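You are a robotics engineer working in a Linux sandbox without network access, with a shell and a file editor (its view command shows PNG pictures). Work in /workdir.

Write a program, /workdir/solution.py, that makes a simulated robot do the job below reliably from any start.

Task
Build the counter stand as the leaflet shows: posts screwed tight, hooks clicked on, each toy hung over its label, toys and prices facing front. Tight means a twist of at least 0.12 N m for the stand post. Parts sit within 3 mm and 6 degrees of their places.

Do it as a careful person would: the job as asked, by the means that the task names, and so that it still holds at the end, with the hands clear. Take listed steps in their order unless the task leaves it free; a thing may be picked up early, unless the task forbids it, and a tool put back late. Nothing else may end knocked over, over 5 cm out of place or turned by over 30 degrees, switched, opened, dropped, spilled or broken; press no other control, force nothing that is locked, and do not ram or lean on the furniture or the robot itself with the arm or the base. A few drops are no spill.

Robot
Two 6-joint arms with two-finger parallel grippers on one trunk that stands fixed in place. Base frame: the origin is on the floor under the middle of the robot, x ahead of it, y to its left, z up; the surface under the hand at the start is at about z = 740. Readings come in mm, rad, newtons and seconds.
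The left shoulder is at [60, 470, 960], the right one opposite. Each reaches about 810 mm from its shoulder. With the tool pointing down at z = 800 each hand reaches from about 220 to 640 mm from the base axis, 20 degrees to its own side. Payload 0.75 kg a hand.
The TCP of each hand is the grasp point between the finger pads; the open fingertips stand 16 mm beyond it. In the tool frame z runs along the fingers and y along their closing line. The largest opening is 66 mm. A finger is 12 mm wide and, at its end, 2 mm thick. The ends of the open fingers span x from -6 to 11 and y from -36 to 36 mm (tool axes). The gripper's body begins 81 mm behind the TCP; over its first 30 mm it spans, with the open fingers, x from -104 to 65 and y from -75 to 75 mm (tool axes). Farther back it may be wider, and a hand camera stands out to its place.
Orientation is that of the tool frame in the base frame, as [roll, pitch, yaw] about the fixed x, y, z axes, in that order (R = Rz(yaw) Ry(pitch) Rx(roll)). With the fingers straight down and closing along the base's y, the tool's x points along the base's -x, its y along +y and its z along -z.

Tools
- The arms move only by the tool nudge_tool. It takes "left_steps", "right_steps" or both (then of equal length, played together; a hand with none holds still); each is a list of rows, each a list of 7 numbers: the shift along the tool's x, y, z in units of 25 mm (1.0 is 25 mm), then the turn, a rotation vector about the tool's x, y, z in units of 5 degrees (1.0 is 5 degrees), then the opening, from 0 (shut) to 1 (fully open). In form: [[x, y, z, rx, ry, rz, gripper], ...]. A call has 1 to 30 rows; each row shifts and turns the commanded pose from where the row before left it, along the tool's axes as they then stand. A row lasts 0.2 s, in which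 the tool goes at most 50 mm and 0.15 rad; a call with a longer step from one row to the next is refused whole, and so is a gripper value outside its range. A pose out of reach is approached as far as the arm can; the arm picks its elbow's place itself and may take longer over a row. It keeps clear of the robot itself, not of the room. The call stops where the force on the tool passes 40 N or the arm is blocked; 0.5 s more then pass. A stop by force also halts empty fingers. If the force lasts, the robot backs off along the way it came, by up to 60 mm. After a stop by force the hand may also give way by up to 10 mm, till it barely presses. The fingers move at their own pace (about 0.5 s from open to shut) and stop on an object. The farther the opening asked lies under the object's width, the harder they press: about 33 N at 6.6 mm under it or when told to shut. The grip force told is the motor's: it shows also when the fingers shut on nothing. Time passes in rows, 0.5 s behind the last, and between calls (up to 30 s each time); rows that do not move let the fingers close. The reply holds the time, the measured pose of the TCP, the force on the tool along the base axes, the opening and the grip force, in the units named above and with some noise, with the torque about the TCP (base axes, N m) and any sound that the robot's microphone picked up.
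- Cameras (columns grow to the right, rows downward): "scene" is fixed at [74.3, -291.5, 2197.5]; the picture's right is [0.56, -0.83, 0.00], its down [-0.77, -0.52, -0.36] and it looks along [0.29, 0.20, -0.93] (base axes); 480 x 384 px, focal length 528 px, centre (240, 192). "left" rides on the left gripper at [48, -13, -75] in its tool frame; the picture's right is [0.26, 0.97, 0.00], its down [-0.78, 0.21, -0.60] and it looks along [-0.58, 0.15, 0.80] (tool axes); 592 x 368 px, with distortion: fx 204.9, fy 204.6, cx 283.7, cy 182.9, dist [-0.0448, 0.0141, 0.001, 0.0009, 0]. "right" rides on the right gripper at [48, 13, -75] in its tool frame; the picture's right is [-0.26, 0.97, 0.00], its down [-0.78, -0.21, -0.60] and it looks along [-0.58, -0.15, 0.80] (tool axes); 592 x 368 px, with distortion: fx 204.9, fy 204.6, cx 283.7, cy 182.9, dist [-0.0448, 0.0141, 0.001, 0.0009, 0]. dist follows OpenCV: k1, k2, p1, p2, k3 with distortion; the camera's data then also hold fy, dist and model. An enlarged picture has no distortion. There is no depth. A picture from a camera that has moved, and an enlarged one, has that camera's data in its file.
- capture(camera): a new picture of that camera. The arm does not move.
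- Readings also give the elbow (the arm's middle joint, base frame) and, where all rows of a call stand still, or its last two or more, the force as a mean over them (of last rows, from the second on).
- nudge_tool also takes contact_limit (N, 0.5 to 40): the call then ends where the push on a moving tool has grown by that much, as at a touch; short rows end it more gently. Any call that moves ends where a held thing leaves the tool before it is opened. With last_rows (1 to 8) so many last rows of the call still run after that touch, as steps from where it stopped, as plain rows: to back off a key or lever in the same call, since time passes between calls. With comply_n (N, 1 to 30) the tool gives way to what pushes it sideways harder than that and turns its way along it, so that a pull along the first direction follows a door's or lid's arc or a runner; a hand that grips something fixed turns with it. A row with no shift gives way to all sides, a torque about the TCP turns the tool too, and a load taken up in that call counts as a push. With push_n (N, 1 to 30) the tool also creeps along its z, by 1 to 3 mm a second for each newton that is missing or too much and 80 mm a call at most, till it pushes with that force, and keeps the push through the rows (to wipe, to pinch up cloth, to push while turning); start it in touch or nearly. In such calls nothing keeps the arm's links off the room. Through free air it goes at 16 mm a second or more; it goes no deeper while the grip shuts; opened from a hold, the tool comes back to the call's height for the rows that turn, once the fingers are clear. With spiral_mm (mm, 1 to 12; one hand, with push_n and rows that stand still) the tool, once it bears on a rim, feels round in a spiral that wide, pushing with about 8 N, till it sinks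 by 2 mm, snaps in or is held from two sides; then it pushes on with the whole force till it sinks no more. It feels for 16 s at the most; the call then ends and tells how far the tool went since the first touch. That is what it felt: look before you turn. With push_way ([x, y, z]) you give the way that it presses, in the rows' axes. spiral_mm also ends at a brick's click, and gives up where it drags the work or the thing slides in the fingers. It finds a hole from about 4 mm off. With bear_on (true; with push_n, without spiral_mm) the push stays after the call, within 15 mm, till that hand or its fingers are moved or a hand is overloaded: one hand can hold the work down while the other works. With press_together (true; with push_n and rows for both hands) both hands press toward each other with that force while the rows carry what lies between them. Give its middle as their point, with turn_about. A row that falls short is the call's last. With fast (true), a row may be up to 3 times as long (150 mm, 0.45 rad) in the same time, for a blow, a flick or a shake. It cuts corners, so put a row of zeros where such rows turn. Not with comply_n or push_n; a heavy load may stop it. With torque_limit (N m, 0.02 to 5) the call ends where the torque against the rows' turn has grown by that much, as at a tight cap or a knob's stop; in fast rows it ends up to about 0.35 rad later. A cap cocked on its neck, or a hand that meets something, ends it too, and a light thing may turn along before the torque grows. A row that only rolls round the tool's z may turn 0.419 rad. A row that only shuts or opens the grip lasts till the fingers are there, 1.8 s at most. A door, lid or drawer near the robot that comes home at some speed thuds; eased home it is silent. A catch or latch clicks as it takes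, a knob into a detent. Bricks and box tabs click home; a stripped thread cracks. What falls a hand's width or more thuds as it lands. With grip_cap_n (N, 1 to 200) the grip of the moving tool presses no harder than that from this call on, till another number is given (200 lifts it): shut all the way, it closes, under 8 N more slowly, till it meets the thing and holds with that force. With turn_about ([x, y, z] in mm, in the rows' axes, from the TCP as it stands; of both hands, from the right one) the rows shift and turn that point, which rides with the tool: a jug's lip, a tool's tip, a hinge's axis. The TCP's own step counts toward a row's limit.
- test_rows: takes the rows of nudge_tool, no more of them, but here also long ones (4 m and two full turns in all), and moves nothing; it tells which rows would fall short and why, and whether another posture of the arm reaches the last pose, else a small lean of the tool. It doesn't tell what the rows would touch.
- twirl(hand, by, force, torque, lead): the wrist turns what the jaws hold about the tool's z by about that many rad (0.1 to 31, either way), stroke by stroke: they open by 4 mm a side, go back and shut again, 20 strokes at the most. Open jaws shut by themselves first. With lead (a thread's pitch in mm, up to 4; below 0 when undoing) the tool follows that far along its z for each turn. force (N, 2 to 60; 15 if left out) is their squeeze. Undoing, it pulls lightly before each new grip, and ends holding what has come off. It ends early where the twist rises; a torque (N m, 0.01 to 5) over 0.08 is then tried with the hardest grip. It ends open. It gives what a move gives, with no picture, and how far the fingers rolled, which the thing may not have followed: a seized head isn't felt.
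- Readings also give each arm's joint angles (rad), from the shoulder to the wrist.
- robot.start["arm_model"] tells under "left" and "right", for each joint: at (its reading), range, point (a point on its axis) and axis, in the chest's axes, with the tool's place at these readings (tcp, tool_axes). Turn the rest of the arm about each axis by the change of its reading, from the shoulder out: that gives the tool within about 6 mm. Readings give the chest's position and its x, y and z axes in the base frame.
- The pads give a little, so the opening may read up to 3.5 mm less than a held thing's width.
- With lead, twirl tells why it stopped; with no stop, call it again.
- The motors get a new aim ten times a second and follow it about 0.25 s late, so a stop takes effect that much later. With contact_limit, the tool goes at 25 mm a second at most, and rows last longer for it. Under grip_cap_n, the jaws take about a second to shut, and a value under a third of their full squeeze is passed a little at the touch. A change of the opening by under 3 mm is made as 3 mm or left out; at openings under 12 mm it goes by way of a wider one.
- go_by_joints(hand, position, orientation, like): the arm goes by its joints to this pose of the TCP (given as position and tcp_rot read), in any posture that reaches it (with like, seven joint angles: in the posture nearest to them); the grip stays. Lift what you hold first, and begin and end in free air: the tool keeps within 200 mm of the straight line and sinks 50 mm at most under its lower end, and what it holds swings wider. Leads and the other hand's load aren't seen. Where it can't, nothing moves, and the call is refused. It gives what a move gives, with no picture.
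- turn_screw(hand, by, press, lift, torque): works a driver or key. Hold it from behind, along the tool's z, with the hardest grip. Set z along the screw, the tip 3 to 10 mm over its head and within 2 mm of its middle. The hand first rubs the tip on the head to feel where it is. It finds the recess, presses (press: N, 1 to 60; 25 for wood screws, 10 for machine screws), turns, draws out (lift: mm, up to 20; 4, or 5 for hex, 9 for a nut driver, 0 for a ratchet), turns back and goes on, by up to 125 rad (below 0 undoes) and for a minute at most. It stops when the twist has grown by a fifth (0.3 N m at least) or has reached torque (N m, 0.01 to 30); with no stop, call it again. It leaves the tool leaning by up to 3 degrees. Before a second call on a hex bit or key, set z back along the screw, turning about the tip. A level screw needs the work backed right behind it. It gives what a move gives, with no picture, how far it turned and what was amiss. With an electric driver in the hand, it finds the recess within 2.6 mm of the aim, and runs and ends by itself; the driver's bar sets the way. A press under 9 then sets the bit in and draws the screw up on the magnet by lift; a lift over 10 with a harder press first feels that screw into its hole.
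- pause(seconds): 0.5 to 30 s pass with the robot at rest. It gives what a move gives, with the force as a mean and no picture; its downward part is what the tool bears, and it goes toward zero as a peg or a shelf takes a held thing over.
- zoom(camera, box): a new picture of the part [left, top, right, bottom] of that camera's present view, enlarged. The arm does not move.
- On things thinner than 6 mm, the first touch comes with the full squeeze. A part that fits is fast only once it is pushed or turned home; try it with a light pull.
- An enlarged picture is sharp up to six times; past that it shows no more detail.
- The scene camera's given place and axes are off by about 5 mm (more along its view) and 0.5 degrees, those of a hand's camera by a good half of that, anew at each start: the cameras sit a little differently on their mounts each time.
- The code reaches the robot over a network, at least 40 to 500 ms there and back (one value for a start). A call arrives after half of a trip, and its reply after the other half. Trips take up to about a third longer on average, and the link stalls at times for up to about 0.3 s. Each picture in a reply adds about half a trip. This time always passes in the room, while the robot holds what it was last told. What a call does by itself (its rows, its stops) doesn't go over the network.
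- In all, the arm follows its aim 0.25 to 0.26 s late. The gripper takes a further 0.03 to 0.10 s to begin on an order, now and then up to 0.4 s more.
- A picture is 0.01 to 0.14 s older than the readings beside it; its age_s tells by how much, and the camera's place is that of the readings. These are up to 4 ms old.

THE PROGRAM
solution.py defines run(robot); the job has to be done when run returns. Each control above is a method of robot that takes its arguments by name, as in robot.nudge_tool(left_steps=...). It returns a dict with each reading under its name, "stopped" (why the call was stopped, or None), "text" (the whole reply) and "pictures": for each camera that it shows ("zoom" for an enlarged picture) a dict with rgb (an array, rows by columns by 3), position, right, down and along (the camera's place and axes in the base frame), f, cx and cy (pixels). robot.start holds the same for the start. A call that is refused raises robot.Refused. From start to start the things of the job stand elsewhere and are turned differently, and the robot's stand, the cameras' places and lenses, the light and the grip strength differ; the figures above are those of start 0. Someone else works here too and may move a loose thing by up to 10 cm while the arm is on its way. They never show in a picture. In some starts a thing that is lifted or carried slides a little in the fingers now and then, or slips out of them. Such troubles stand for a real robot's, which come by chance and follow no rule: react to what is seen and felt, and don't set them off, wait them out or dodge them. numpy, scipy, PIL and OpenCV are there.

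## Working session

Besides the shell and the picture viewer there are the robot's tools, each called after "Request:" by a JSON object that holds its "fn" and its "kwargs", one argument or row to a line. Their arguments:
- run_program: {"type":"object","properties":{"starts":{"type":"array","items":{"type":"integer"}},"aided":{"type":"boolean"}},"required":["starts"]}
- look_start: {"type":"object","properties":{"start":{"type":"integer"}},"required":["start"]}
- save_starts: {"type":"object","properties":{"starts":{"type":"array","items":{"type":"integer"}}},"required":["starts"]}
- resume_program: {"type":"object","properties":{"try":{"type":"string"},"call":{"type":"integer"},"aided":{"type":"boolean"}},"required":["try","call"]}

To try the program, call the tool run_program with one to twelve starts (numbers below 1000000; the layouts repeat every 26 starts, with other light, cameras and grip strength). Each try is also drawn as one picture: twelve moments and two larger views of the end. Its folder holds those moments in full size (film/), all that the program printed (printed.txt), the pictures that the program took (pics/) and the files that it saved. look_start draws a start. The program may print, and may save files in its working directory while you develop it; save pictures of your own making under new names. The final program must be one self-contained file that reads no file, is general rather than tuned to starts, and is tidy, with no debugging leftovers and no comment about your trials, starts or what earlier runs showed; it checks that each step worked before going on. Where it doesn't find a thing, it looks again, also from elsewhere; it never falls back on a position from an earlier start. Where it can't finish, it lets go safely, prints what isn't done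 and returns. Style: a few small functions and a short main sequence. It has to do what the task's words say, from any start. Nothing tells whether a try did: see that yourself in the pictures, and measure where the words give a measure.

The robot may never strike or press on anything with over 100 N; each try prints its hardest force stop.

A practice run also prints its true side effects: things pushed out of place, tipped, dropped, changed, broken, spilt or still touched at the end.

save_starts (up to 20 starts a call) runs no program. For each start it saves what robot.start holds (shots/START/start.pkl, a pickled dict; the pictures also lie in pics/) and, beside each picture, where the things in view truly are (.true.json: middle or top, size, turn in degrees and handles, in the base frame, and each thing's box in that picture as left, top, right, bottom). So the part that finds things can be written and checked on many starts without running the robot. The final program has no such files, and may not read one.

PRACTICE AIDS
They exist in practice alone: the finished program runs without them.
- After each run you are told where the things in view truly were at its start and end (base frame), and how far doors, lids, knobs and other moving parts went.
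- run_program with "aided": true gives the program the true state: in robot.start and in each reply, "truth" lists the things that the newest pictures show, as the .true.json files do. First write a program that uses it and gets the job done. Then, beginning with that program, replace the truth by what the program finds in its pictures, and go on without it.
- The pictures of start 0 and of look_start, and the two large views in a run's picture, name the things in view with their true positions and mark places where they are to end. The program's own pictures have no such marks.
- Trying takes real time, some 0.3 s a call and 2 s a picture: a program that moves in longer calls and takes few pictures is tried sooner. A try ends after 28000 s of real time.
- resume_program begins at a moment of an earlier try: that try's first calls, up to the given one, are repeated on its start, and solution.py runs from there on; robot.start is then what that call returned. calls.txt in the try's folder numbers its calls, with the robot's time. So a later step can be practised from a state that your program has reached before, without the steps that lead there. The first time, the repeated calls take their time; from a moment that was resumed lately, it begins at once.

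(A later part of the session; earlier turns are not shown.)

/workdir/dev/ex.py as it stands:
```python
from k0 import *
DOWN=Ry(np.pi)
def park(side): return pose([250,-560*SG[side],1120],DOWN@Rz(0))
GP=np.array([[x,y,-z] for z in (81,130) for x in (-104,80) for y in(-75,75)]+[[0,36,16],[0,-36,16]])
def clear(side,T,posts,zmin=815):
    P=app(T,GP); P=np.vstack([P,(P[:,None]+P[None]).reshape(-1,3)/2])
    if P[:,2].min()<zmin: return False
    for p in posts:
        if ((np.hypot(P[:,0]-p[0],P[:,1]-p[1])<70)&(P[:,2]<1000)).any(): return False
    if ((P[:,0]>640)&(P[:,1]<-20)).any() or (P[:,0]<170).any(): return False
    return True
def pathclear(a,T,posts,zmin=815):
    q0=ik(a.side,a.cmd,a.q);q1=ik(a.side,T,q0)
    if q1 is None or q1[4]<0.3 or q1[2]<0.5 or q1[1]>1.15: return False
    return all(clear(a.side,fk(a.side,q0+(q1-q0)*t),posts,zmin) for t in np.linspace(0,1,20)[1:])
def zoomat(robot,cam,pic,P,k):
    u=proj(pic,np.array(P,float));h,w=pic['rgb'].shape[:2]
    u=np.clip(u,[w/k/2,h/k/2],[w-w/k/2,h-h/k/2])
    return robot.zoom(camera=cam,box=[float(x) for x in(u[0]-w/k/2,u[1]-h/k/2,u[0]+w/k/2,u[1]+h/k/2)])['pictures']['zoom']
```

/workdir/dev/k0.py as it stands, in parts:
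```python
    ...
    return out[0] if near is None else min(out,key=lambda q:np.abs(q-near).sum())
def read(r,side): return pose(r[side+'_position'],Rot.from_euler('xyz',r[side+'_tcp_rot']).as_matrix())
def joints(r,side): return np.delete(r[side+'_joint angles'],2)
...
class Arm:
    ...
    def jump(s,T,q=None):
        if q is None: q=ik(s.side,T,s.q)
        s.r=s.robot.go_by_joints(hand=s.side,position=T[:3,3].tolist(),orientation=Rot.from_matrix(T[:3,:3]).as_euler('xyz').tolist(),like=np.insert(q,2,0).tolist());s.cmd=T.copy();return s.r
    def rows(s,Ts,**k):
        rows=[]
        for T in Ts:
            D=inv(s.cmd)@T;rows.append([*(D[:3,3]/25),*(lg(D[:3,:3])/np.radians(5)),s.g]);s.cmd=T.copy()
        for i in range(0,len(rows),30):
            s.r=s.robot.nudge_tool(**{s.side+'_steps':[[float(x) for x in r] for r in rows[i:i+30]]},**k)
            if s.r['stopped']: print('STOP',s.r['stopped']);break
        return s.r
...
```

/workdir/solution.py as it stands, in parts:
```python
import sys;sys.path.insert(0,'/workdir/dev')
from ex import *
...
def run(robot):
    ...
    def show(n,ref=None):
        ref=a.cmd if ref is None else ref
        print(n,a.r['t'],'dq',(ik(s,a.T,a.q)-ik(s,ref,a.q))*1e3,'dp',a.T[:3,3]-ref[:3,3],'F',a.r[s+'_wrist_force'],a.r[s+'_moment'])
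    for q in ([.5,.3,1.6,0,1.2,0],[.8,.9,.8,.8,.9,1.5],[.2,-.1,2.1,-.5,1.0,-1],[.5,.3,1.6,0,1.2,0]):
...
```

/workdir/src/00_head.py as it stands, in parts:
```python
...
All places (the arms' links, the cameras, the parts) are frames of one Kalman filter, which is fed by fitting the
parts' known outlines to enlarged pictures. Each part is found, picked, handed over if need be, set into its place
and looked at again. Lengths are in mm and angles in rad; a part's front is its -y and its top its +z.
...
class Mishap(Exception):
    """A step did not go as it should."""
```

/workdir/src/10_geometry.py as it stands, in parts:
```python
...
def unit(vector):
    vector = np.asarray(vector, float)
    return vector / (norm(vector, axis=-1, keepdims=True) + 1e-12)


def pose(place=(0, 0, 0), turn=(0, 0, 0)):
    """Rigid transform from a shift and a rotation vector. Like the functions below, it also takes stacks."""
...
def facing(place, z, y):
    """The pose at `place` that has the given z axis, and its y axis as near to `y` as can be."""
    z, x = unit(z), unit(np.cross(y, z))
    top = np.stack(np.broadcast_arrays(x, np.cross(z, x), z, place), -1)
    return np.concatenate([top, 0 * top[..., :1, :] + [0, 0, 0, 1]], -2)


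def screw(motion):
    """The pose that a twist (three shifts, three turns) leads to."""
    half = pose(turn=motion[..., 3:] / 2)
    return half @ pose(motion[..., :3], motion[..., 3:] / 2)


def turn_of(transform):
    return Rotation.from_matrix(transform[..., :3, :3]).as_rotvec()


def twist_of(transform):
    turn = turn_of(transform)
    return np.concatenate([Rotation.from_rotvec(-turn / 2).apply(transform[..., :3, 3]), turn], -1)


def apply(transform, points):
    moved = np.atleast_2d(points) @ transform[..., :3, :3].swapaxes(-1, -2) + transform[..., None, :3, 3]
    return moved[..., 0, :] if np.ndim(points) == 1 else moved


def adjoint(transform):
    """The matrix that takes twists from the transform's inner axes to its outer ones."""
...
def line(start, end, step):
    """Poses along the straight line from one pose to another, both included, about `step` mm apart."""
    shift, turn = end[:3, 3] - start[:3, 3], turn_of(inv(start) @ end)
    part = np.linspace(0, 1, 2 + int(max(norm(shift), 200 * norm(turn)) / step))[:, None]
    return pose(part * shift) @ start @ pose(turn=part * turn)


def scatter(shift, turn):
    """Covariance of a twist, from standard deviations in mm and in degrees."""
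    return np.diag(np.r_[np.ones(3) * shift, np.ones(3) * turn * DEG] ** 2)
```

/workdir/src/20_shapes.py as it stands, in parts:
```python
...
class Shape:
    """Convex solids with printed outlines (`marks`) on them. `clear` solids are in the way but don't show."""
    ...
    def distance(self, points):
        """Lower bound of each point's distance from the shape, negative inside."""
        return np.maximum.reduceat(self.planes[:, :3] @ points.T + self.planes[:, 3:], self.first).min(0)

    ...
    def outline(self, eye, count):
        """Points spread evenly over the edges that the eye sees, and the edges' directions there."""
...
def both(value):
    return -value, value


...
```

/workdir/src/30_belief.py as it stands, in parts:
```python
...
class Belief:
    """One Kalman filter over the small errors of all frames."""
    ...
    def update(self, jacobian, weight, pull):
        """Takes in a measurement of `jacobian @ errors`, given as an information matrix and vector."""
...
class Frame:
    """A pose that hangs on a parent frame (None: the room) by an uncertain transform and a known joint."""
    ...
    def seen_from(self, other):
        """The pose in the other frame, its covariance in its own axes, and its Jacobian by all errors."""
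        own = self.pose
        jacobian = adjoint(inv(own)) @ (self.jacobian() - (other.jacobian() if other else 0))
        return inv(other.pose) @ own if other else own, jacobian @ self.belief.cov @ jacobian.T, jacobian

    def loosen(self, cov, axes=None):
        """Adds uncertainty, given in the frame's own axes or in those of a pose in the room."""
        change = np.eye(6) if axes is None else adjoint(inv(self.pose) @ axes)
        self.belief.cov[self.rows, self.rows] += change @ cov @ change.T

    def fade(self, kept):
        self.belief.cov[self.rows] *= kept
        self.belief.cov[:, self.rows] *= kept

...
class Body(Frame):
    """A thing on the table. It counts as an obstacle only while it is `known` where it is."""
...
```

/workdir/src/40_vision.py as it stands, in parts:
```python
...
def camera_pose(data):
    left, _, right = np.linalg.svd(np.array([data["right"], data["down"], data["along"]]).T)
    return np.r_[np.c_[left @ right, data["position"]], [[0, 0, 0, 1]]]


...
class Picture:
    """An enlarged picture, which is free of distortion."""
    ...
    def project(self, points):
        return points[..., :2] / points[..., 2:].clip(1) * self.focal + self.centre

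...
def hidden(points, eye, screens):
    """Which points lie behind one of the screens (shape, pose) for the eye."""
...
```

```bash
cd /workdir/src
cat > 50_arm.py <<'E'
# ------------------------------------------------------------------------------------------------------- the arms

AXES = [2, 1, 1, 2, 1, 2]
LINKS = pose([(0, 0, 0), (0, 0, 0), (59.55, 0, 300), (0, 0, 300), (0, 0, 0), (0, 0, 0), (0, 0, 199.7)])
SPINS = np.pad(np.cross(np.eye(3), np.eye(3)[AXES, None]), [(0, 0), (0, 1), (0, 1)])
LOWEST, HIGHEST = np.array([-2.4, -1.5, 0.55, -3.0, 0.22, -3.0]), np.array([2.4, 1.2, 2.85, 3.0, 2.15, 3.0])
STIFFNESS = np.array([43, 265, 227, 78, 37, 10.4]) * 1000
WEIGHTS = [(1, 7.8, (20, 0, 200)), (2, 4.9, (0, 0, 100)), (3, 3.9, (0, 0, -50)), (5, 6.9, (-9, 0, 91))]
CAMERA_PLACES = {"left": (48.2, -13.0, -74.8), "right": (48.05, 12.55, -75.4)}
WOBBLE = scatter(0.45, 0.08)
WIDEST = 66.0


def bends(joints):
    joints = joints[..., None, None]
    return np.eye(4) + np.sin(joints) * SPINS + (1 - np.cos(joints)) * (SPINS @ SPINS)


def chain(links, joints):
    """The poses of the six links and of the tool."""
    turns, poses = bends(joints), [np.eye(4)]
    for k in range(6):
        poses.append(poses[-1] @ links[k] @ turns[..., k, :, :])
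    return poses[1:] + [poses[-1] @ links[6]]


def joints_for(tool):
    """Joint angles of an ideal arm, elbow up and wrist bent forward, for a tool pose given from its shoulder."""
    x, y, z = np.moveaxis(tool[..., :3, 3] - LINKS[6, 2, 3] * tool[..., :3, 2], -1, 0)
    upper, fore, crook = norm(LINKS[2, :3, 3]), LINKS[3, 2, 3], np.arctan2(LINKS[2, 0, 3], LINKS[2, 2, 3])
    elbow = np.arccos(np.clip((x * x + y * y + z * z - upper ** 2 - fore ** 2) / (2 * upper * fore), -1, 1))
    lean = np.arctan2(np.hypot(x, y), z) - np.arctan2(fore * np.sin(elbow), upper + fore * np.cos(elbow))
    joints = np.stack([np.arctan2(y, x), lean - crook, elbow + crook, 0 * x, 0 * x, 0 * x], -1)
    rest = chain(LINKS, joints)[2][..., :3, :3].swapaxes(-1, -2) @ tool[..., :3, :3]
    joints[..., 3] = np.arctan2(rest[..., 1, 2], rest[..., 0, 2])
    joints[..., 4] = np.arccos(rest[..., 2, 2].clip(-1, 1))
    joints[..., 5] = np.arctan2(rest[..., 2, 1], -rest[..., 2, 0])
    return joints


def levers(links, point):
    """The joints' torques for a unit force at a point and for a unit torque."""
    axes = np.stack([link[..., :3, axis] for link, axis in zip(links, AXES)], -2)
    return np.cross(axes, point[..., None, :] - np.stack([link[..., :3, 3] for link in links[:6]], -2)), axes


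def leeway(joints):
    return np.minimum(joints - LOWEST, HIGHEST - joints).min(-1)


def finger_balls():
    depths, *sides = np.array([(-z, *xs, *ys) for z, xs, ys in FINGER_SECTIONS]).T
    balls, z = [], 14.0
    while z > -75:
        left, right, inner, outer = (np.interp(-z, depths, side) for side in sides)
        r = (outer - inner) / 2
        balls += [(x, inner + r, z, r)
                  for x in np.linspace(left + 0.7 * r, right - 0.7 * r, 2 + int((right - left) / (2 * r + 3)))]
        z -= r + 2
    return np.vstack([balls, np.multiply(balls, [1, -1, 1, 1])])


FINGER_BALLS = finger_balls()
PALM_BALLS = np.array([*((x, y, -92, 19) for x in (-18, 8) for y in range(-63, 64, 21)),
                       *((x, y, z, 20) for x, z in [(51, -85), (45, -105), (-90, -106), (-90, -122), (-60, -108)]
                         for y in both(13)), *((-8, 0, z, 40) for z in (-125, -160, -200))], float)


def hand_balls(width):
    fingers = FINGER_BALLS + np.sign(FINGER_BALLS) * [0, 0.5, 0, 0] * np.asarray(width)[..., None, None]
    return np.concatenate([fingers, 0 * fingers[..., :1, :] + PALM_BALLS], -2)


def hand_shapes(tool, width):
    return [(PALM, tool)] + [(finger, tool @ pose(y * Y)) for finger, y in zip(FINGERS, both(width / 2))]


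def moved(transform, balls):
    centres = apply(transform, balls[..., :3])
    return np.concatenate([centres, 0 * centres[..., :1] + balls[..., 3:]], -1)


def clearance(balls, obstacles, enough=30.0):
    """For each set of balls, its least distance from the obstacles (shape, pose), but no more than `enough`."""
    flat = balls.reshape(-1, 4)
    gaps, columns = np.full(len(flat), enough), flat.T.copy()
    reach = columns[3] + enough
    for shape, placed in obstacles:
        axes = placed[:3, :3]
        middle, half = axes @ shape.middle + placed[:3, 3], abs(axes) @ (shape.high - shape.middle)
        near = np.flatnonzero(abs(columns[2] - middle[2]) < reach + half[2])
        for k in (1, 0):
            near = near[abs(columns[k, near] - middle[k]) < reach[near] + half[k]]
        if len(near):
            found = shape.distance((flat[near, :3] - placed[:3, 3]) @ axes) - flat[near, 3]
            gaps[near] = np.minimum(gaps[near], found)
    return gaps.reshape(balls.shape[:-1]).min(-1)


class Camera(Frame):
    def __init__(self, belief, name, data, arm=None):
        self.name, self.arm, self.told = name, arm, camera_pose(data)
        self.focal, self.centre = data["f"], np.array([data["cx"], data["cy"]])
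        self.size = np.array(data["rgb"].shape[1::-1])
        if arm:
            self.told = pose(CAMERA_PLACES[name], turn_of(inv(arm.tool.pose) @ self.told))
        super().__init__(belief, arm and arm.tool, self.told, scatter(2.5, 0.3) if arm else scatter((5, 5, 10), 0.5))


class Arm:
    """An arm whose true geometry is learnt from pictures, and whose sag and stiction are learnt as it moves."""

    def __init__(self, world, side):
        self.world, self.side, self.sign = world, side, 1 if side == "left" else -1
        self.shoulder = pose((60, 470 * self.sign, 960))
        self.links = [Frame(world.belief, None, self.shoulder, scatter(7, (0.4, 0.4, 1)))]
        for link, axis, offset in zip(LINKS[1:], AXES[1:], (0.7, 0.7, 3, 3, 3)):
            cov = scatter(1, 0.2 + offset * np.eye(3)[axis])
            self.links.append(Frame(world.belief, self.links[-1], link, cov))
        self.tool = Frame(world.belief, self.links[-1], LINKS[6], WOBBLE)
        self.read(world.robot.start)
        self.camera = Camera(world.belief, side, world.robot.start["pictures"][side], self)
        self.aim, self.astray, self.goal = self.reading, True, self.joints
        self.opening, self.held = WIDEST, None
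        self.give = np.array([np.zeros(6), [0, -3.3, -2, -16, -10, -60], [5, 10, 5.5, 2.7, 2, 5]]).T / 1000
        self.give_cov = np.eye(3) * (abs(self.give[:, None]) / 3 + [0.003, 0, 0]) ** 2

    def read(self, reply):
        turn = Rotation.from_euler("xyz", reply[self.side + "_tcp_rot"]).as_rotvec()
        self.reading, self.width = pose(reply[self.side + "_position"], turn), reply[self.side + "_width"]
        self.force, self.moment = (np.array(reply[self.side + name]) for name in ("_wrist_force", "_moment"))
        self.bend_to(self.reading)

    def bend_to(self, reading):
        self.joints = joints_for(inv(self.shoulder) @ reading)
        for link, bend in zip(self.links, bends(self.joints)):
            link.joint = bend

    @property
    def other(self):
        return next(arm for arm in self.world.arms if arm is not self)

    def poses(self, joints):
        return chain([frame.local for frame in (*self.links, self.tool)], joints)

    def solve(self, tool):
        """Joint angles for true tool poses; those out of reach come out with no leeway."""
        back = inv(self.links[0].local)
        joints = ideal = joints_for(back @ tool)
        for _ in range(3):
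            joints = (joints + ideal - joints_for(back @ self.poses(joints)[6]) + np.pi) % (2 * np.pi) - np.pi
        return np.where(leeway(ideal)[..., None] > -0.12, joints, ideal)

    def shapes(self, joints=None, width=None):
        links = self.poses(self.joints if joints is None else joints)
        hand = hand_shapes(links[6], self.width if width is None else width)
        return [(UPPER_ARM, links[1]), (FOREARM, links[3])] + hand

    def room(self, joints, obstacles, width=None, load=None):
        """How far the arm, and the balls of a load in its tool, stay from the obstacles and from the arm itself."""
        links = self.poses(joints)
        hand = moved(links[6], hand_balls(self.width if width is None else width))
        if load is not None:
            hand = np.concatenate([moved(links[6], load), hand], -2)
        fore = moved(links[3], np.array([(0, 0, z, 40) for z in range(-300, 0, 50)]))
        inside = (hand[..., :-3, :3] - links[3][..., None, :3, 3]) @ links[3][..., :3, :3] - FOREARM.middle
        own = (abs(inside) - FOREARM.high + FOREARM.middle).max(-1) - hand[..., :-3, 3] + 20
        return np.minimum(clearance(np.concatenate([hand, fore], -2), obstacles), own.min(-1))

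    def load(self):
        return moved(self.held.local, self.held.balls) if self.held else None

    def give_terms(self, joints, ways):
        links = chain(LINKS, joints)
        gravity = sum(-weight * levers(links, apply(links[k], point))[0][..., 2] * (np.arange(6) <= k)
                      for k, weight, point in WEIGHTS) / 1000
        return np.stack(np.broadcast_arrays(1.0, gravity, ways), -1)

    def command(self, joints, ways=0.0):
        """What the motors have to be told for joints that move these ways to get to these angles."""
        return joints + (self.give * self.give_terms(joints, ways)).sum(-1)

    def play(self, commands, **options):
        aims = np.concatenate([[self.aim], self.shoulder @ chain(LINKS, commands)[6]])
        steps = inv(aims[:-1]) @ aims[1:]
        rows = np.c_[steps[:, :3, 3] / 25, turn_of(steps) / (5 * DEG), np.full(len(steps), self.opening / WIDEST)]
        for some in np.array_split(rows, 1 + (len(rows) - 1) // 30):
            self.send(some.tolist(), **options)
        self.aim = aims[-1]

    def send(self, rows, **options):
        reply = self.world.call("nudge_tool", **{self.side + "_steps": rows}, **options)
        if reply["stopped"]:
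            self.aim, self.astray, self.goal = self.reading, True, self.joints
            raise Mishap(reply["stopped"])

    def grip(self, opening, **options):
        self.opening = float(np.clip(opening, 0, WIDEST))
        self.send([[0.0] * 6 + [self.opening / WIDEST]], **options)

    def follow(self, path, pace=40.0, push=0.0, free=True):
        """Goes along a path of joint angles at `pace` mm a row. `push` is added to the motors' aims at its end."""
        path = np.vstack([np.linspace(a, b, 16) for a, b in itertools.pairwise(path)])
        tools = chain(LINKS, path)[6]
        steps = twist_of(inv(tools[:-1]) @ tools[1:])
        lengths = np.max([norm(steps[:, :3], axis=1), 330 * norm(steps[:, 3:], axis=1),
                          200 * abs(np.diff(path, axis=0)).max(1)], 0) + 1e-6
        gone = np.cumsum(lengths) - lengths / 2
        rows = np.r_[0, np.cumsum(lengths / np.minimum(pace, 10 + np.minimum(gone, gone[-1] - gone)))]
        times = np.linspace(0, rows[-1], 2 + int(rows[-1]))
        joints = np.array([np.interp(times, rows, column) for column in path.T]).T
        ways = np.tanh(np.diff(joints, axis=0) / 0.0003)
        commands = self.command(np.vstack([joints, joints[[-1] * 3]]), np.vstack([ways[0], ways, ways[[-1, -1]], 0 * ways[0]]))
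        commands[-4:] += push
        self.play(commands)
        self.goal = joints[-1]
        self.arrive(norm(joints[-1] - joints[0]), ways[-1], free)

    def arrive(self, distance, ways, free):
        """Forgets what held only for the last posture, and learns from where the joints came to rest."""
        kept = np.exp(-distance / 0.8)
        self.tool.local = LINKS[6] @ screw(kept * twist_of(inv(LINKS[6]) @ self.tool.local))
        self.tool.fade(kept)
        self.tool.loosen((1 - kept ** 2) * WOBBLE)
        self.give_cov[:, 0, 0] += (1 - kept ** 2) * 0.002 ** 2 + 0.0003 ** 2
        if free:
            terms = self.give_terms(self.goal, ways)
            shared = (self.give_cov @ terms[..., None])[..., 0]
            gain = shared * (abs(ways) > 0.8)[:, None] / ((shared * terms).sum(1) + 0.0007 ** 2)[:, None]
            self.give += gain * (self.goal - self.joints).clip(-0.02, 0.02)[:, None]
            self.give_cov -= gain[..., None] * shared[:, None]

    def glide(self, tool, pace=12.0, **options):
        """Moves the tool along a straight line."""
        path = self.solve(line(self.tool.pose, tool, 10))
        if leeway(path).min() < -0.03 or abs(np.diff(path, axis=0)).max() > 0.5:
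            raise Mishap(f"the {self.side} arm cannot follow a straight line here")
        self.follow(path, pace, **options)

    def settle(self, tool, point=(0, 0, 0), within=0.6):
        """Brings the tool, in free air, to a pose near by, until the given point of it is there."""
        for _ in range(5):
            miss = inv(tool) @ self.tool.pose
            if norm(apply(miss, point) - point) < within and norm(turn_of(miss)) < within / 120:
                return
            self.glide(tool)
            within *= 1.2

    def route(self, goal):
        """A short clear path of joint angles to the goal, found on a road map that grows as needed."""
        obstacles, load = self.world.obstacles(self), self.load()
        ends = np.array([self.joints, goal])
        tools, gaps = self.poses(ends)[6], self.room(ends, obstacles, load=load)

        def is_clear(joints):
            away = norm(self.poses(joints)[6][:, None, :3, 3] - tools[:, :3, 3], axis=2)
            needed = np.minimum(np.minimum(gaps - 1, 0.7 * gaps) + 0.2 * (away - 30).clip(0), 25).min(1)
            return self.room(joints, obstacles, load=load) > needed

        nodes, checked = ends, {}
        for spread in (0, 0.5, 1, 1, 1.5, 2, 3):
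            shifts = RANDOM.normal(0, 50 * spread, (10, 1, 3)) + np.linspace(40, 220, 10)[:, None, None] * Z
            between = ends[0] + RANDOM.random((12, 1)) * (ends[1] - ends[0]) - [0, 0.4 * spread, 0, 0, 0, 0]
            new = np.vstack([self.solve((pose(shifts[::1 if spread else 3]) @ tools).reshape(-1, 4, 4)),
                             between + RANDOM.normal(0, 0.3 * spread, between.shape)][:2 if spread else 1])
            new = new[leeway(new) > 0]
            nodes = np.vstack([nodes, new[is_clear(new)]]) if len(new) else nodes
            lengths = norm((nodes[:, None] - nodes) * [600, 600, 450, 200, 250, 150], axis=2) + 30
            for _ in range(60):
                for edge in [edge for edge in checked if not checked[edge]]:
                    lengths[edge] = lengths[edge[::-1]] = 0
                before, way = dijkstra(lengths, indices=1, return_predecessors=True)[1], [0]
                while before[way[-1]] >= 0:
                    way.append(before[way[-1]])
                if len(way) == 1:
                    break
                for a, b in itertools.pairwise(way):
                    if (a, b) not in checked:
                        checked[a, b] = is_clear(np.linspace(nodes[a], nodes[b], int(lengths[a, b] / 22) + 3)).all()
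                    if not checked[a, b]:
                        break
                else:
                    return nodes[way]
        raise Mishap(f"no clear way for the {self.side} arm")

    def travel(self, goal):
        """Goes through free air to the given joint angles."""
        if self.astray:
            command = self.command(self.joints)
            self.aim, self.astray = self.shoulder @ chain(LINKS, command)[6], False
            like = np.insert(command * np.where(np.equal(AXES, 2), -self.sign, 1), 2, 0)
            self.world.call("go_by_joints", hand=self.side, position=self.aim[:3, 3].tolist(), like=like.tolist(),
                            orientation=Rotation.from_matrix(self.aim[:3, :3]).as_euler("xyz").tolist())
        self.follow(self.route(goal))
E
cat > 60_world.py <<'E'
# ------------------------------------------------------------------------------------------------------- the world

class World:
    """The robot and all that is known about the table."""

    def __init__(self, robot):
        self.robot, self.belief, self.bodies, self.heard = robot, Belief(), [], ""
        self.arms = [Arm(self, side) for side in ("left", "right")]
        self.scene = Camera(self.belief, "scene", robot.start["pictures"]["scene"])

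    def call(self, control, **arguments):
        try:
            reply = getattr(self.robot, control)(**arguments)
        except self.robot.Refused as refusal:
            raise Mishap(str(refusal)) from refusal
        if "left_position" in reply:
            self.heard += reply["text"]
            for arm in self.arms:
                arm.read(reply)
        return reply

    def things(self, *without):
        return [(body.shape, body.pose) for body in self.bodies if body.known and body not in without]

    def obstacles(self, arm, *without):
        return [(shape, np.eye(4)) for shape in ROOM] + self.things(arm.held, *without) + arm.other.shapes()

    def screens(self, *without):
        return [(ROOM[1], np.eye(4))] + self.things(*without) + [part for arm in self.arms for part in arm.shapes()]

    def snap(self, camera, centre, radius):
        """An enlarged picture of what lies within `radius` of `centre`."""
        seen = apply(inv(camera.pose), centre)
        depth = max(seen[2], 10)
        share = np.clip(radius * camera.focal * norm(seen) / depth ** 2 / camera.size[1], 1 / 12, 1 / 2)
        half = camera.size * share
        return self.zoom(camera, np.clip(seen[:2] / depth * camera.focal + camera.centre, half, camera.size - half), half)

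    def zoom(self, camera, pixel, half):
        data = self.call("zoom", camera=camera.name, box=np.r_[pixel - half, pixel + half].tolist())["pictures"]["zoom"]
        if camera.arm:
            camera.arm.bend_to(camera_pose(data) @ inv(camera.told))
        return Picture(data)

    def measure(self, camera, picture, body, screens=None, least=0.55):
        """Fits a body to a fresh picture and, if it is there, takes its pose in."""
        expected, cov, jacobian = body.seen_from(camera)
        about = adjoint(pose(body.shape.middle))
        cov = 1.5 * cov + about @ scatter(0.7, 0.25) @ about.T
        back = inv(camera.pose)
        screens = [(shape, back @ placed) for shape, placed in (self.screens(body) if screens is None else screens)]
        fit = picture.fit(body.shape, expected, cov, screens)
        if fit.share < least or fit.surprise > 30:
            return False
        self.belief.update(jacobian, fit.weight, (fit.weight + inv(cov)) @ twist_of(inv(expected) @ fit.pose))
        return True

    def look(self, camera, centre, radius, *bodies):
        picture = self.snap(camera, centre, radius)
        return [self.measure(camera, picture, body) for body in bodies]

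    def view(self, arm, spots, wanted, distance=250.0):
        """Brings an arm's camera to where it sees the spots, from about the wanted direction and distance."""
        centre, count = spots.mean(0), 1500
        ways = unit(unit(wanted) + RANDOM.normal(0, 1, (count, 3)) * RANDOM.random((count, 1)))
        distances = distance * np.exp(RANDOM.normal(0.1, 0.3, count))
        eyes = centre + ways * distances[:, None]
        cameras = facing(eyes, -ways, RANDOM.normal(0, 1, (count, 3))) @ pose(turn=RANDOM.normal(-0.3 * X, (0.08, 0.2, 0), (count, 3)))
        joints = arm.solve(cameras @ inv(arm.camera.local))
        costs = 3 * norm(ways - unit(wanted), axis=1) + 2 * abs(np.log(distances / distance))
        costs += 0.4 * norm(joints - arm.joints, axis=1)
        order = [k for k in np.argsort(costs) if leeway(joints[k]) > 0.05][:240]
        obstacles = self.obstacles(arm)
        screens = [part for part in obstacles if part[0].distance(apply(inv(part[1]), spots)).min() > 2]
        for some in np.array_split(order, 1 + len(order) // 20) if order else []:
            for k in some[arm.room(joints[some], obstacles, load=arm.load()) > 28]:
                if hidden(spots, eyes[k], screens).mean() < 0.25:
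                    return arm.travel(joints[k])
        raise Mishap(f"the {self.side} camera finds no place to look from")
E
cat > ../build.py <<'E'
import glob,sys
parts=[open(f).read().rstrip('\n') for f in sorted(glob.glob('/workdir/src/*.py'))]
code='\n\n\n'.join(parts)+'\n'
open('/workdir/dev/sol.py','w').write(code)
extra=''.join('\n\n'+open('/workdir/dev/'+f+'.py').read() for f in sys.argv[1:])
open('/workdir/solution.py','w').write(code+extra)
E
cat > ../dev/dbg.py <<'E'
# ---- development harness (appended by build.py)
import pickle, os, time, sys, types, io
np.set_printoptions(precision=2, suppress=True, linewidth=220)
cv2.setNumThreads(1)
class DBG: n = 0; t = 0; name = ''; k = 0; log = None; world = None
def note(*a):
    if DBG.log is None: DBG.log = open('log.txt', 'w'); os.makedirs('fits', exist_ok=True)
    print('[%d %.0fs c%.0f]' % (DBG.n, DBG.t, time.process_time()), *a, file=DBG.log, flush=True)
def draw(pic, items, screens=(), im=None):
    im = pic.rgb[:, :, ::-1].copy() if im is None else im
    for shape, T, col in items:
        P, _ = pic.outline(shape, T, screens, 300)
        for u in pic.project(apply(T, P)): cv2.circle(im, (int(u[0] * 8), int(u[1] * 8)), 6, col, -1, cv2.LINE_AA, 3)
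    return im
def _wrap(cls, name):
    def deco(f):
        old = getattr(cls, name); setattr(cls, name, lambda *a, **k: f(old, *a, **k))
    return deco
@_wrap(World, 'call')
def _(old, self, control, **a):
    DBG.world = self
    r = old(self, control, **a); DBG.n += 1; DBG.t = r.get('t', DBG.t); DBG.reply = r
    if 'truth' in r: DBG.truth = r['truth']
    extra = [l for l in r['text'].split('\n') if not l.startswith(('t:', 'left', 'right', 'chest'))]
    if control != 'zoom' and extra: note('  TEXT', extra)
    return r
@_wrap(World, 'measure')
def _(old, self, camera, picture, body, *a, **k):
    DBG.name = camera.name[0] + '_' + body.name.replace(' ', '_'); before = body.middle
    ok = old(self, camera, picture, body, *a, **k); f = DBG.fit
    note('  fit', DBG.name, 'ok' if ok else 'FAIL', 'share %.2f sur %.1f' % (f.share, f.surprise), 'inno', DBG.inno, 'at', body.middle.round(1))
    return ok
@_wrap(Picture, 'fit')
def _(old, self, shape, expected, cov, screens):
    f = DBG.fit = old(self, shape, expected, cov, screens); DBG.k += 1
    if DBG.log is None: note('')
    m = pose(shape.middle); DBG.inno = (twist_of(inv(expected @ m) @ f.pose @ m) / [1, 1, 1, DEG, DEG, DEG]).round(1)
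    im = draw(self, [(shape, expected, (0, 0, 255)), (shape, f.pose, (0, 255, 0))], screens)
    cv2.putText(im, '%d %s %.2f %.0f' % (DBG.n, DBG.name, f.share, f.surprise), (3, 14), 0, .5, (0, 255, 255), 1)
    cv2.imwrite('fits/%04d_%s.jpg' % (DBG.n, DBG.name), im)
    dump(dict(data=dict(rgb=self.rgb, f=self.focal, cx=self.centre[0] + .5, cy=self.centre[1] + .5), shape=shape, expected=expected, cov=cov, screens=screens, fit=f), 'fits/%04d_%s.pkl' % (DBG.n, DBG.name))
    return f
@_wrap(Arm, 'follow')
def _(old, self, path, *a, **k):
    t = DBG.t; old(self, path, *a, **k)
    note('    move', self.side[0], len(path), '%.1fs' % (DBG.t - t), 'tcp', self.tool.pose[:3, 3].round(1), 'miss', (self.tool.pose - self.poses(self.goal)[6])[:3, 3].round(1), 'dq', ((self.joints - self.goal) * 1e3).round(1), 'F', self.force, 'w', self.width)
def _named():
    G = globals(); out = {}
    for k, v in G.items():
        if isinstance(v, (Shape, type, types.FunctionType)) and (isinstance(v, Shape) or getattr(v, '__module__', None) == World.__module__): out[k] = v
        elif type(v).__name__ == 'Kind': out[k] = v
        elif isinstance(v, list) and v and isinstance(v[0], Shape): out.update({'%s#%d' % (k, i): x for i, x in enumerate(v)})
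    return out
def dump(obj, f):
    ids = {id(v): k for k, v in _named().items()}
    if DBG.world is not None: ids[id(DBG.world.robot)] = '#robot'
    ids.pop(id(None), 0)
    class P(pickle.Pickler):
        def persistent_id(s, o): return ids.get(id(o))
    with open(f, 'wb') as h: P(h).dump(obj)
def undump(f, robot=None):
    names = _named(); names['#robot'] = robot
    class U(pickle.Unpickler):
        def persistent_load(s, k): return names.get(k)
    return U(open(f, 'rb')).load()
def checkpoint(world, tag):
    note('CHECKPOINT', tag); dump((world, DBG.n), 'state_%s.pkl' % tag)
def restore(robot, f):
    world, DBG.n = undump(f, robot); DBG.world = world
    if robot:
        for a in world.arms: a.read(robot.start)
    return world
E
cat > ../dev/e1.py <<'E'
def from_truth(w, start):
    sys.path.insert(0, '/workdir'); from truthlib import things
    S = {'base': BASE, 'post': POST, 'bar': BAR, 'sign': HEADER, 'hook': HOOK, 'card': CARD, 'holder': PRICE}
    w.by = {}
    for t in things(start):
        k = t['name'].split()[-1]; b = Body(w.belief, k + str(len(w.by.get(k, []))), S[k]); w.by.setdefault(k, []).append(b); w.bodies.append(b)
        R = pose(turn=(t['yaw'] + 90) * DEG * Z)
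        if k == 'card': R = R @ pose(turn=90 * DEG * X)
        if k == 'hook': R = R @ (pose(turn=90 * DEG * Y) if t['tilt'] > 50 else pose(turn=3 * DEG * X))
        T = pose(t['centre']) @ R @ pose(-S[k].middle)
        if k == 'base': T[2, 3] = 740
        b.put(None, T, scatter((2, 2, .1), (.03, .03, 1)) if k in ('base', 'bar', 'sign', 'holder') else scatter(2, 1 if k == 'post' else 3), pose(t['centre'])); b.known = True; b.balls = b.shape.balls(9)
    b = Body(w.belief, 'postholder', POST_HOLDER); b.put(None, pose((585, 375, 740), 90 * DEG * Z), scatter(1, 1)); b.known = True; w.bodies.append(b)
    b = Body(w.belief, 'leaf', Shape([box((670, 800), (-525, -100), (740, 1030))])); b.known = True; w.bodies.append(b)
    b = Body(w.belief, 'rack', Shape([box((530, 605), (-380, -190), (740, 750)), box((593, 597), (-380, -190), (740, 778))])); b.known = True; w.bodies.append(b)
def calibrate(w):
    base = w.by['base'][0]
    for a in w.arms:
        a.glide(pose(60 * Z) @ a.tool.pose, free=False)
    for a in w.arms:
        a.travel(a.solve(facing((250, 540 * a.sign, 1120), -Z, Y)))
    w.look(w.scene, base.middle, 200, base)
    for a in w.arms:
        tips = Body(w.belief, 'tips', FINGERTIPS); tips.put(a.tool, np.eye(4), scatter(0.1, 0.2))
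        for k, way in enumerate([(-.3, .4, 1), (-1, .2, 1), (-.6, 1, .6), (-1, -.3, .5), (0, 0, 1), (-1, .5, .4), (0, 1, 1)]):
            spots = apply(base.pose, box(both(100), both(40), [30]))
            w.view(a, spots, np.multiply(way, [1, a.sign, 1]), 330 if k == 0 else 240)
            w.look(a.camera, base.middle, 230 if k == 0 else 170, base)
            if k in (0, 4): w.measure(a.camera, w.snap(a.camera, a.tool.pose[:3, 3], 45), tips, [(Shape([box((-33, 25), (s * 36, s * 56), (-80, -28)) for s in both(1)]), a.tool.pose)], 0.4)
        note(a.side, [(twist_of(inv(L) @ f.local) / [1, 1, 1, DEG, DEG, DEG]).round(1) for L, f in zip([a.shoulder, *LINKS[1:6], a.camera.told], [*a.links, a.camera])], a.give.T * 1e3)
        a.travel(a.solve(facing((250, 540 * a.sign, 1120), -Z, Y)))
def run(robot):
    w = World(robot); from_truth(w, 5); calibrate(w); checkpoint(w, 'cal')
    L, R = w.arms
    for a, ks in ((L, ['post', 'card', 'bar']), (R, ['sign', 'holder', 'hook'])):
        for k in ks:
            for b in w.by[k]:
                w.look(w.scene, b.middle, b.shape.radius, b)
                for way in ((-1, 0, 1), (0, a.sign, 1)):
                    w.view(a, b.middle[None], way, 200); w.look(a.camera, b.middle, b.shape.radius * 1.1, b)
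        a.travel(a.solve(facing((250, 540 * a.sign, 1120), -Z, Y)))
    checkpoint(w, 'seen')
E
cd ..; python build.py dbg e1; cat > dev/fake.py <<'E'
import pickle,numpy as np,sys,os
sys.path.insert(0,'/workdir')
import solution as S
class Fake:
    Refused=KeyError
    def __init__(s,n):
        s.start=pickle.load(open(f'/workdir/shots/{n}/start.pkl','rb'));s.r=dict(s.start)
    def T(s,k): return S.pose(s.r[k+'_position'],S.Rotation.from_euler('xyz',s.r[k+'_tcp_rot']).as_rotvec())
    def set(s,k,T): s.r[k+'_position']=T[:3,3];s.r[k+'_tcp_rot']=S.Rotation.from_matrix(T[:3,:3]).as_euler('xyz');return s.r
    def nudge_tool(s,**a):
        for k in('left','right'):
            T=s.T(k)
            for r in a.get(k+'_steps',[]):
                r=np.array(r);assert S.norm(r[:3])<=2 and S.norm(r[3:6])*5*S.DEG<=.15,r
                T=T@S.pose(r[:3]*25,r[3:6]*5*S.DEG);s.r[k+'_width']=r[6]*66
            s.set(k,T)
        return s.r
    def go_by_joints(s,hand,position,orientation,like): s.r[hand+'_position']=position;s.r[hand+'_tcp_rot']=orientation;return s.r
    def zoom(s,camera,box):
        p=dict(s.start['pictures'][camera])
        if camera!='scene':
            T=s.T(camera)@[a for a in S.DBG.world.arms if a.side==camera][0].camera.told
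            p.update(right=T[:3,0],down=T[:3,1],along=T[:3,2],position=T[:3,3])
        return dict(text='',pictures=dict(zoom=p))
if __name__=='__main__':
    os.makedirs('/workdir/tmp/fake',exist_ok=True);os.chdir('/workdir/tmp/fake');S.run(Fake(5))
E
time python dev/fake.py; tail -20 tmp/fake/log.txt
```

```text
[56 0s c2]     move l 2 0.0s tcp [248.6 456.7 818.2] miss [-1.3 -0.  -1. ] dq [-0.   3.3  2.   0.5 -0.4 -0. ] F [-0.3 -0.2  0.1] w 66.0
[57 0s c2]   fit l_card0 FAIL share 0.00 sur 0.0 inno [ 0.  0. -0.  0. -0. -0.] at [269. 470. 751.]
[58 0s c2]     move l 2 0.0s tcp [287.2 532.6 845.2] miss [-0.4 -0.3  0.6] dq [ 0.  -1.   0.8 -0.2  2.6  1.8] F [-0.3 -0.2  0.1] w 66.0
[59 0s c2]   fit l_card0 FAIL share 0.00 sur 0.0 inno [-0. -0.  0. -0. -0.  0.] at [269. 470. 751.]
[60 0s c2]   fit s_card1 FAIL share 0.47 sur 29.5 inno [  9.  -16.9  -9.7   2.9  -4.3  -2.5] at [666. 324. 751.]
[62 0s c2]     move l 4 0.0s tcp [544.6 286.8 815.9] miss [ 0.8 -0.6  0.9] dq [ 0.  -0.9 -1.4  1.  -1.4 -2.6] F [-0.3 -0.2  0.1] w 66.0
[63 0s c2]   fit l_card1 FAIL share 0.00 sur 0.0 inno [-0. -0. -0. -0. -0. -0.] at [666. 324. 751.]
[65 0s c3]     move l 4 0.0s tcp [671.8 450.8 841.9] miss [ 0.3 -0.1  1. ] dq [-0.  -0.8 -0.7 -1.7  0.2  0.8] F [-0.3 -0.2  0.1] w 66.0
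[66 0s c3]   fit l_card1 FAIL share 0.00 sur 0.0 inno [0. 0. 0. 0. 0. 0.] at [666. 324. 751.]
[67 0s c3]   fit s_card2 FAIL share 0.33 sur 64.8 inno [-4.6  2.1 38.   6.9 -4.7 -0.5] at [458. 490. 755.]
[68 0s c3]     move l 2 0.0s tcp [380.7 517.  844.2] miss [-0.5  0.  -0.8] dq [-0.   2.   0.9  0.7 -1.1  0.3] F [-0.3 -0.2  0.1] w 66.0
[69 0s c3]   fit l_card2 FAIL share 0.00 sur 0.0 inno [ 0. -0. -0. -0.  0.  0.] at [458. 490. 755.]
[70 0s c3]     move l 2 0.0s tcp [464.4 578.7 816. ] miss [-0.2 -0.3  0.5] dq [-0.  -0.8  0.6 -0.3  1.7 -0.8] F [-0.3 -0.2  0.1] w 66.0
[71 0s c3]   fit l_card2 FAIL share 0.00 sur 0.0 inno [ 0. -0.  0. -0.  0.  0.] at [458. 490. 755.]
[72 0s c3]   fit s_card3 FAIL share 0.43 sur 78.4 inno [-11.5  21.   26.7   3.3  -2.    8.9] at [592. 489. 751.]
[73 0s c3]     move l 3 0.0s tcp [534.6 499.5 842.3] miss [0.5 0.3 0.3] dq [ 0.   0.  -0.9  0.3 -1.3  1. ] F [-0.3 -0.2  0.1] w 66.0
[74 0s c3]   fit l_card3 FAIL share 0.00 sur 0.0 inno [ 0. -0. -0.  0.  0.  0.] at [592. 489. 751.]
[75 0s c3]     move l 2 0.0s tcp [590.5 588.5 816.9] miss [ 0.1 -0.1  0.6] dq [ 0.  -0.7 -0.1 -0.5  0.9 -0.9] F [-0.3 -0.2  0.1] w 66.0
[76 0s c3]   fit l_card3 FAIL share 0.00 sur 0.0 inno [ 0.  0. -0. -0. -0. -0.] at [592. 489. 751.]
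[77 0s c3]   fit s_bar0 FAIL share 0.16 sur 32.5 inno [-12.6 -28.2  33.5  -0.8  -0.   -1.5] at [410.  50. 765.]Traceback (most recent call last):
  File "/workdir/dev/fake.py", line 26, in <module>
    os.makedirs('/workdir/tmp/fake',exist_ok=True);os.chdir('/workdir/tmp/fake');S.run(Fake(5))
                                                                                 ~~~~~^^^^^^^^^
  File "/workdir/solution.py", line 956, in run
    w.view(a, b.middle[None], way, 200); w.look(a.camera, b.middle, b.shape.radius * 1.1, b)
    ~~~~~~^^^^^^^^^^^^^^^^^^^^^^^^^^^^^
  File "/workdir/solution.py", line 839, in view
    return arm.travel(joints[k])
           ~~~~~~~~~~^^^^^^^^^^^
  File "/workdir/solution.py", line 759, in travel
    self.follow(self.route(goal))
    ~~~~~~~~~~~^^^^^^^^^^^^^^^^^^
  File "/workdir/solution.py", line 859, in <lambda>
    old = getattr(cls, name); setattr(cls, name, lambda *a, **k: f(old, *a, **k))
                                                                 ~^^^^^^^^^^^^^^
  File "/workdir/solution.py", line 887, in _
    t = DBG.t; old(self, path, *a, **k)
               ~~~^^^^^^^^^^^^^^^^^^^^^
  File "/workdir/solution.py", line 680, in follow
    self.play(commands)
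    ~~~~~~~~~^^^^^^^^^^
  File "/workdir/solution.py", line 653, in play
    self.send(some.tolist(), **options)
    ~~~~~~~~~^^^^^^^^^^^^^^^^^^^^^^^^^^
  File "/workdir/solution.py", line 657, in send
    reply = self.world.call("nudge_tool", **{self.side + "_steps": rows}, **options)
  File "/workdir/solution.py", line 859, in <lambda>
    old = getattr(cls, name); setattr(cls, name, lambda *a, **k: f(old, *a, **k))
                                                                 ~^^^^^^^^^^^^^^
  File "/workdir/solution.py", line 864, in _
    r = old(self, control, **a); DBG.n += 1; DBG.t = r.get('t', DBG.t); DBG.reply = r
  File "/workdir/solution.py", line 774, in call
    reply = getattr(self.robot, control)(**arguments)
  File "/workdir/dev/fake.py", line 14, in nudge_tool
    r=np.array(r);assert S.norm(r[:3])<=2 and S.norm(r[3:6])*5*S.DEG<=.15,r
                         ^^^^^^^^^^^^^^^^^^^^^^^^^^^^^^^^^^^^^^^^^^^^^^^^
AssertionError: [ 0.37 -0.05  2.04 -0.32  0.03 -0.14  1.  ]

real	0m2.344s
user	0m2.898s
sys	0m0.160s
```

```bash
cd /workdir; python - <<'E'
f='src/50_arm.py';s=open(f).read()
s=s.replace('''        aims = np.concatenate([[self.aim], self.shoulder @ chain(LINKS, commands)[6]])
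        steps''','''        aims = [self.aim]
        for aim in self.shoulder @ chain(LINKS, commands)[6]:
            aims.extend(line(aims[-1], aim, 49)[1:])
        steps''')
s=s.replace("steps = inv(aims[:-1]) @ aims[1:]\n        rows = np.c_","steps = inv(aims[:-1]) @ np.array(aims[1:])\n        rows = np.c_")
open(f,'w').write(s)
f='src/10_geometry.py';s=open(f).read()
s=s.replace("200 * norm(turn)","330 * norm(turn)")
open(f,'w').write(s)
E
python build.py dbg e1; time python dev/fake.py; tail -2 tmp/fake/log.txt; wc -l src/*
```

```text
[64 0s c2]     move l 3 0.0s tcp [497.3 345.6 840.5] miss [ 0.5 -0.3  0.7] dq [ 0.  -0.9 -1.   0.9 -0.3 -1. ] F [-0.3 -0.2  0.1] w 66.0
[65 0s c2]   fit l_card1 FAIL share 0.00 sur 0.0 inno [ 0.  0.  0.  0.  0. -0.] at [666. 324. 751.]
   25 src/00_head.py
   62 src/10_geometry.py
  120 src/20_shapes.py
   76 src/30_belief.py
  172 src/40_vision.py
  296 src/50_arm.py
   79 src/60_world.py
  830 total
Traceback (most recent call last):
  File "/workdir/dev/fake.py", line 26, in <module>
    os.makedirs('/workdir/tmp/fake',exist_ok=True);os.chdir('/workdir/tmp/fake');S.run(Fake(5))
                                                                                 ~~~~~^^^^^^^^^
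  File "/workdir/solution.py", line 958, in run
    w.view(a, b.middle[None], way, 200); w.look(a.camera, b.middle, b.shape.radius * 1.1, b)
    ~~~~~~^^^^^^^^^^^^^^^^^^^^^^^^^^^^^
  File "/workdir/solution.py", line 841, in view
    return arm.travel(joints[k])
           ~~~~~~~~~~^^^^^^^^^^^
  File "/workdir/solution.py", line 761, in travel
    self.follow(self.route(goal))
                ~~~~~~~~~~^^^^^^
  File "/workdir/solution.py", line 751, in route
    raise Mishap(f"no clear way for the {self.side} arm")
solution.Mishap: no clear way for the left arm

real	0m2.301s
user	0m3.162s
sys	0m0.104s
```

Request:
{"fn": "run_program", "kwargs": {
  "starts": [5],
  "aided": true
}}

```text
start 5: the program ran to its end; ended at 267 s after 124 calls; force stops 0; side effects: none; picture: runs/009_start5/film.png
truly, at the start (base frame, mm): stand base middle [525.0, 50.0, 752.0], turned -90.0 degrees; hook bar middle [410.0, 50.0, 765.0], turned -90.0 degrees; yellow toy card middle [592.0, 489.0, 751.0], turned -10.0 degrees; blue toy card middle [269.0, 470.0, 751.0], turned 88.0 degrees; green toy card middle [666.0, 324.0, 751.0], turned 69.0 degrees; pink toy card middle [458.0, 490.0, 755.0], turned -112.0 degrees; price ticket holder middle [285.0, -294.0, 753.0], turned -50.0 degrees; price ticket holder middle [463.0, -347.0, 753.0], turned -50.0 degrees; price ticket holder middle [454.0, -262.0, 753.0], turned 33.0 degrees; price ticket holder middle [274.0, -98.0, 753.0], turned -94.0 degrees; header sign middle [322.0, 50.0, 770.0], turned -90.0 degrees; stand post middle [585.0, 413.0, 864.0], turned -90.0 degrees; stand post middle [585.0, 337.0, 864.0], turned -90.0 degrees; display hook middle [587.0, -162.0, 750.0], turned 164.0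 degrees; display hook middle [556.0, -262.0, 782.0], turned -90.0 degrees; display hook middle [556.0, -308.0, 782.0], turned -90.0 degrees
truly, at the end (base frame, mm): stand base middle [525.0, 50.0, 752.0], turned -90.0 degrees; hook bar middle [410.0, 50.0, 765.0], turned -90.0 degrees; yellow toy card middle [592.0, 489.0, 751.0], turned -10.0 degrees; blue toy card middle [269.0, 470.0, 751.0], turned 88.0 degrees; green toy card middle [666.0, 324.0, 751.0], turned 69.0 degrees; pink toy card middle [458.0, 490.0, 755.0], turned -112.0 degrees; price ticket holder middle [285.0, -294.0, 753.0], turned -50.0 degrees; price ticket holder middle [463.0, -347.0, 753.0], turned -50.0 degrees; price ticket holder middle [454.0, -262.0, 753.0], turned 33.0 degrees; price ticket holder middle [274.0, -98.0, 753.0], turned -94.0 degrees; header sign middle [318.0, 43.0, 770.0], turned -88.0 degrees; stand post middle [585.0, 413.0, 864.0], turned -90.0 degrees; stand post middle [585.0, 337.0, 864.0], turned -90.0 degrees; display hook middle [587.0, -162.0, 750.0], turned 164.0 degrees; display hook middle [556.0, -262.0, 782.0], turned -90.0 degrees; display hook middle [556.0, -308.0, 782.0], turned -90.0 degrees
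```

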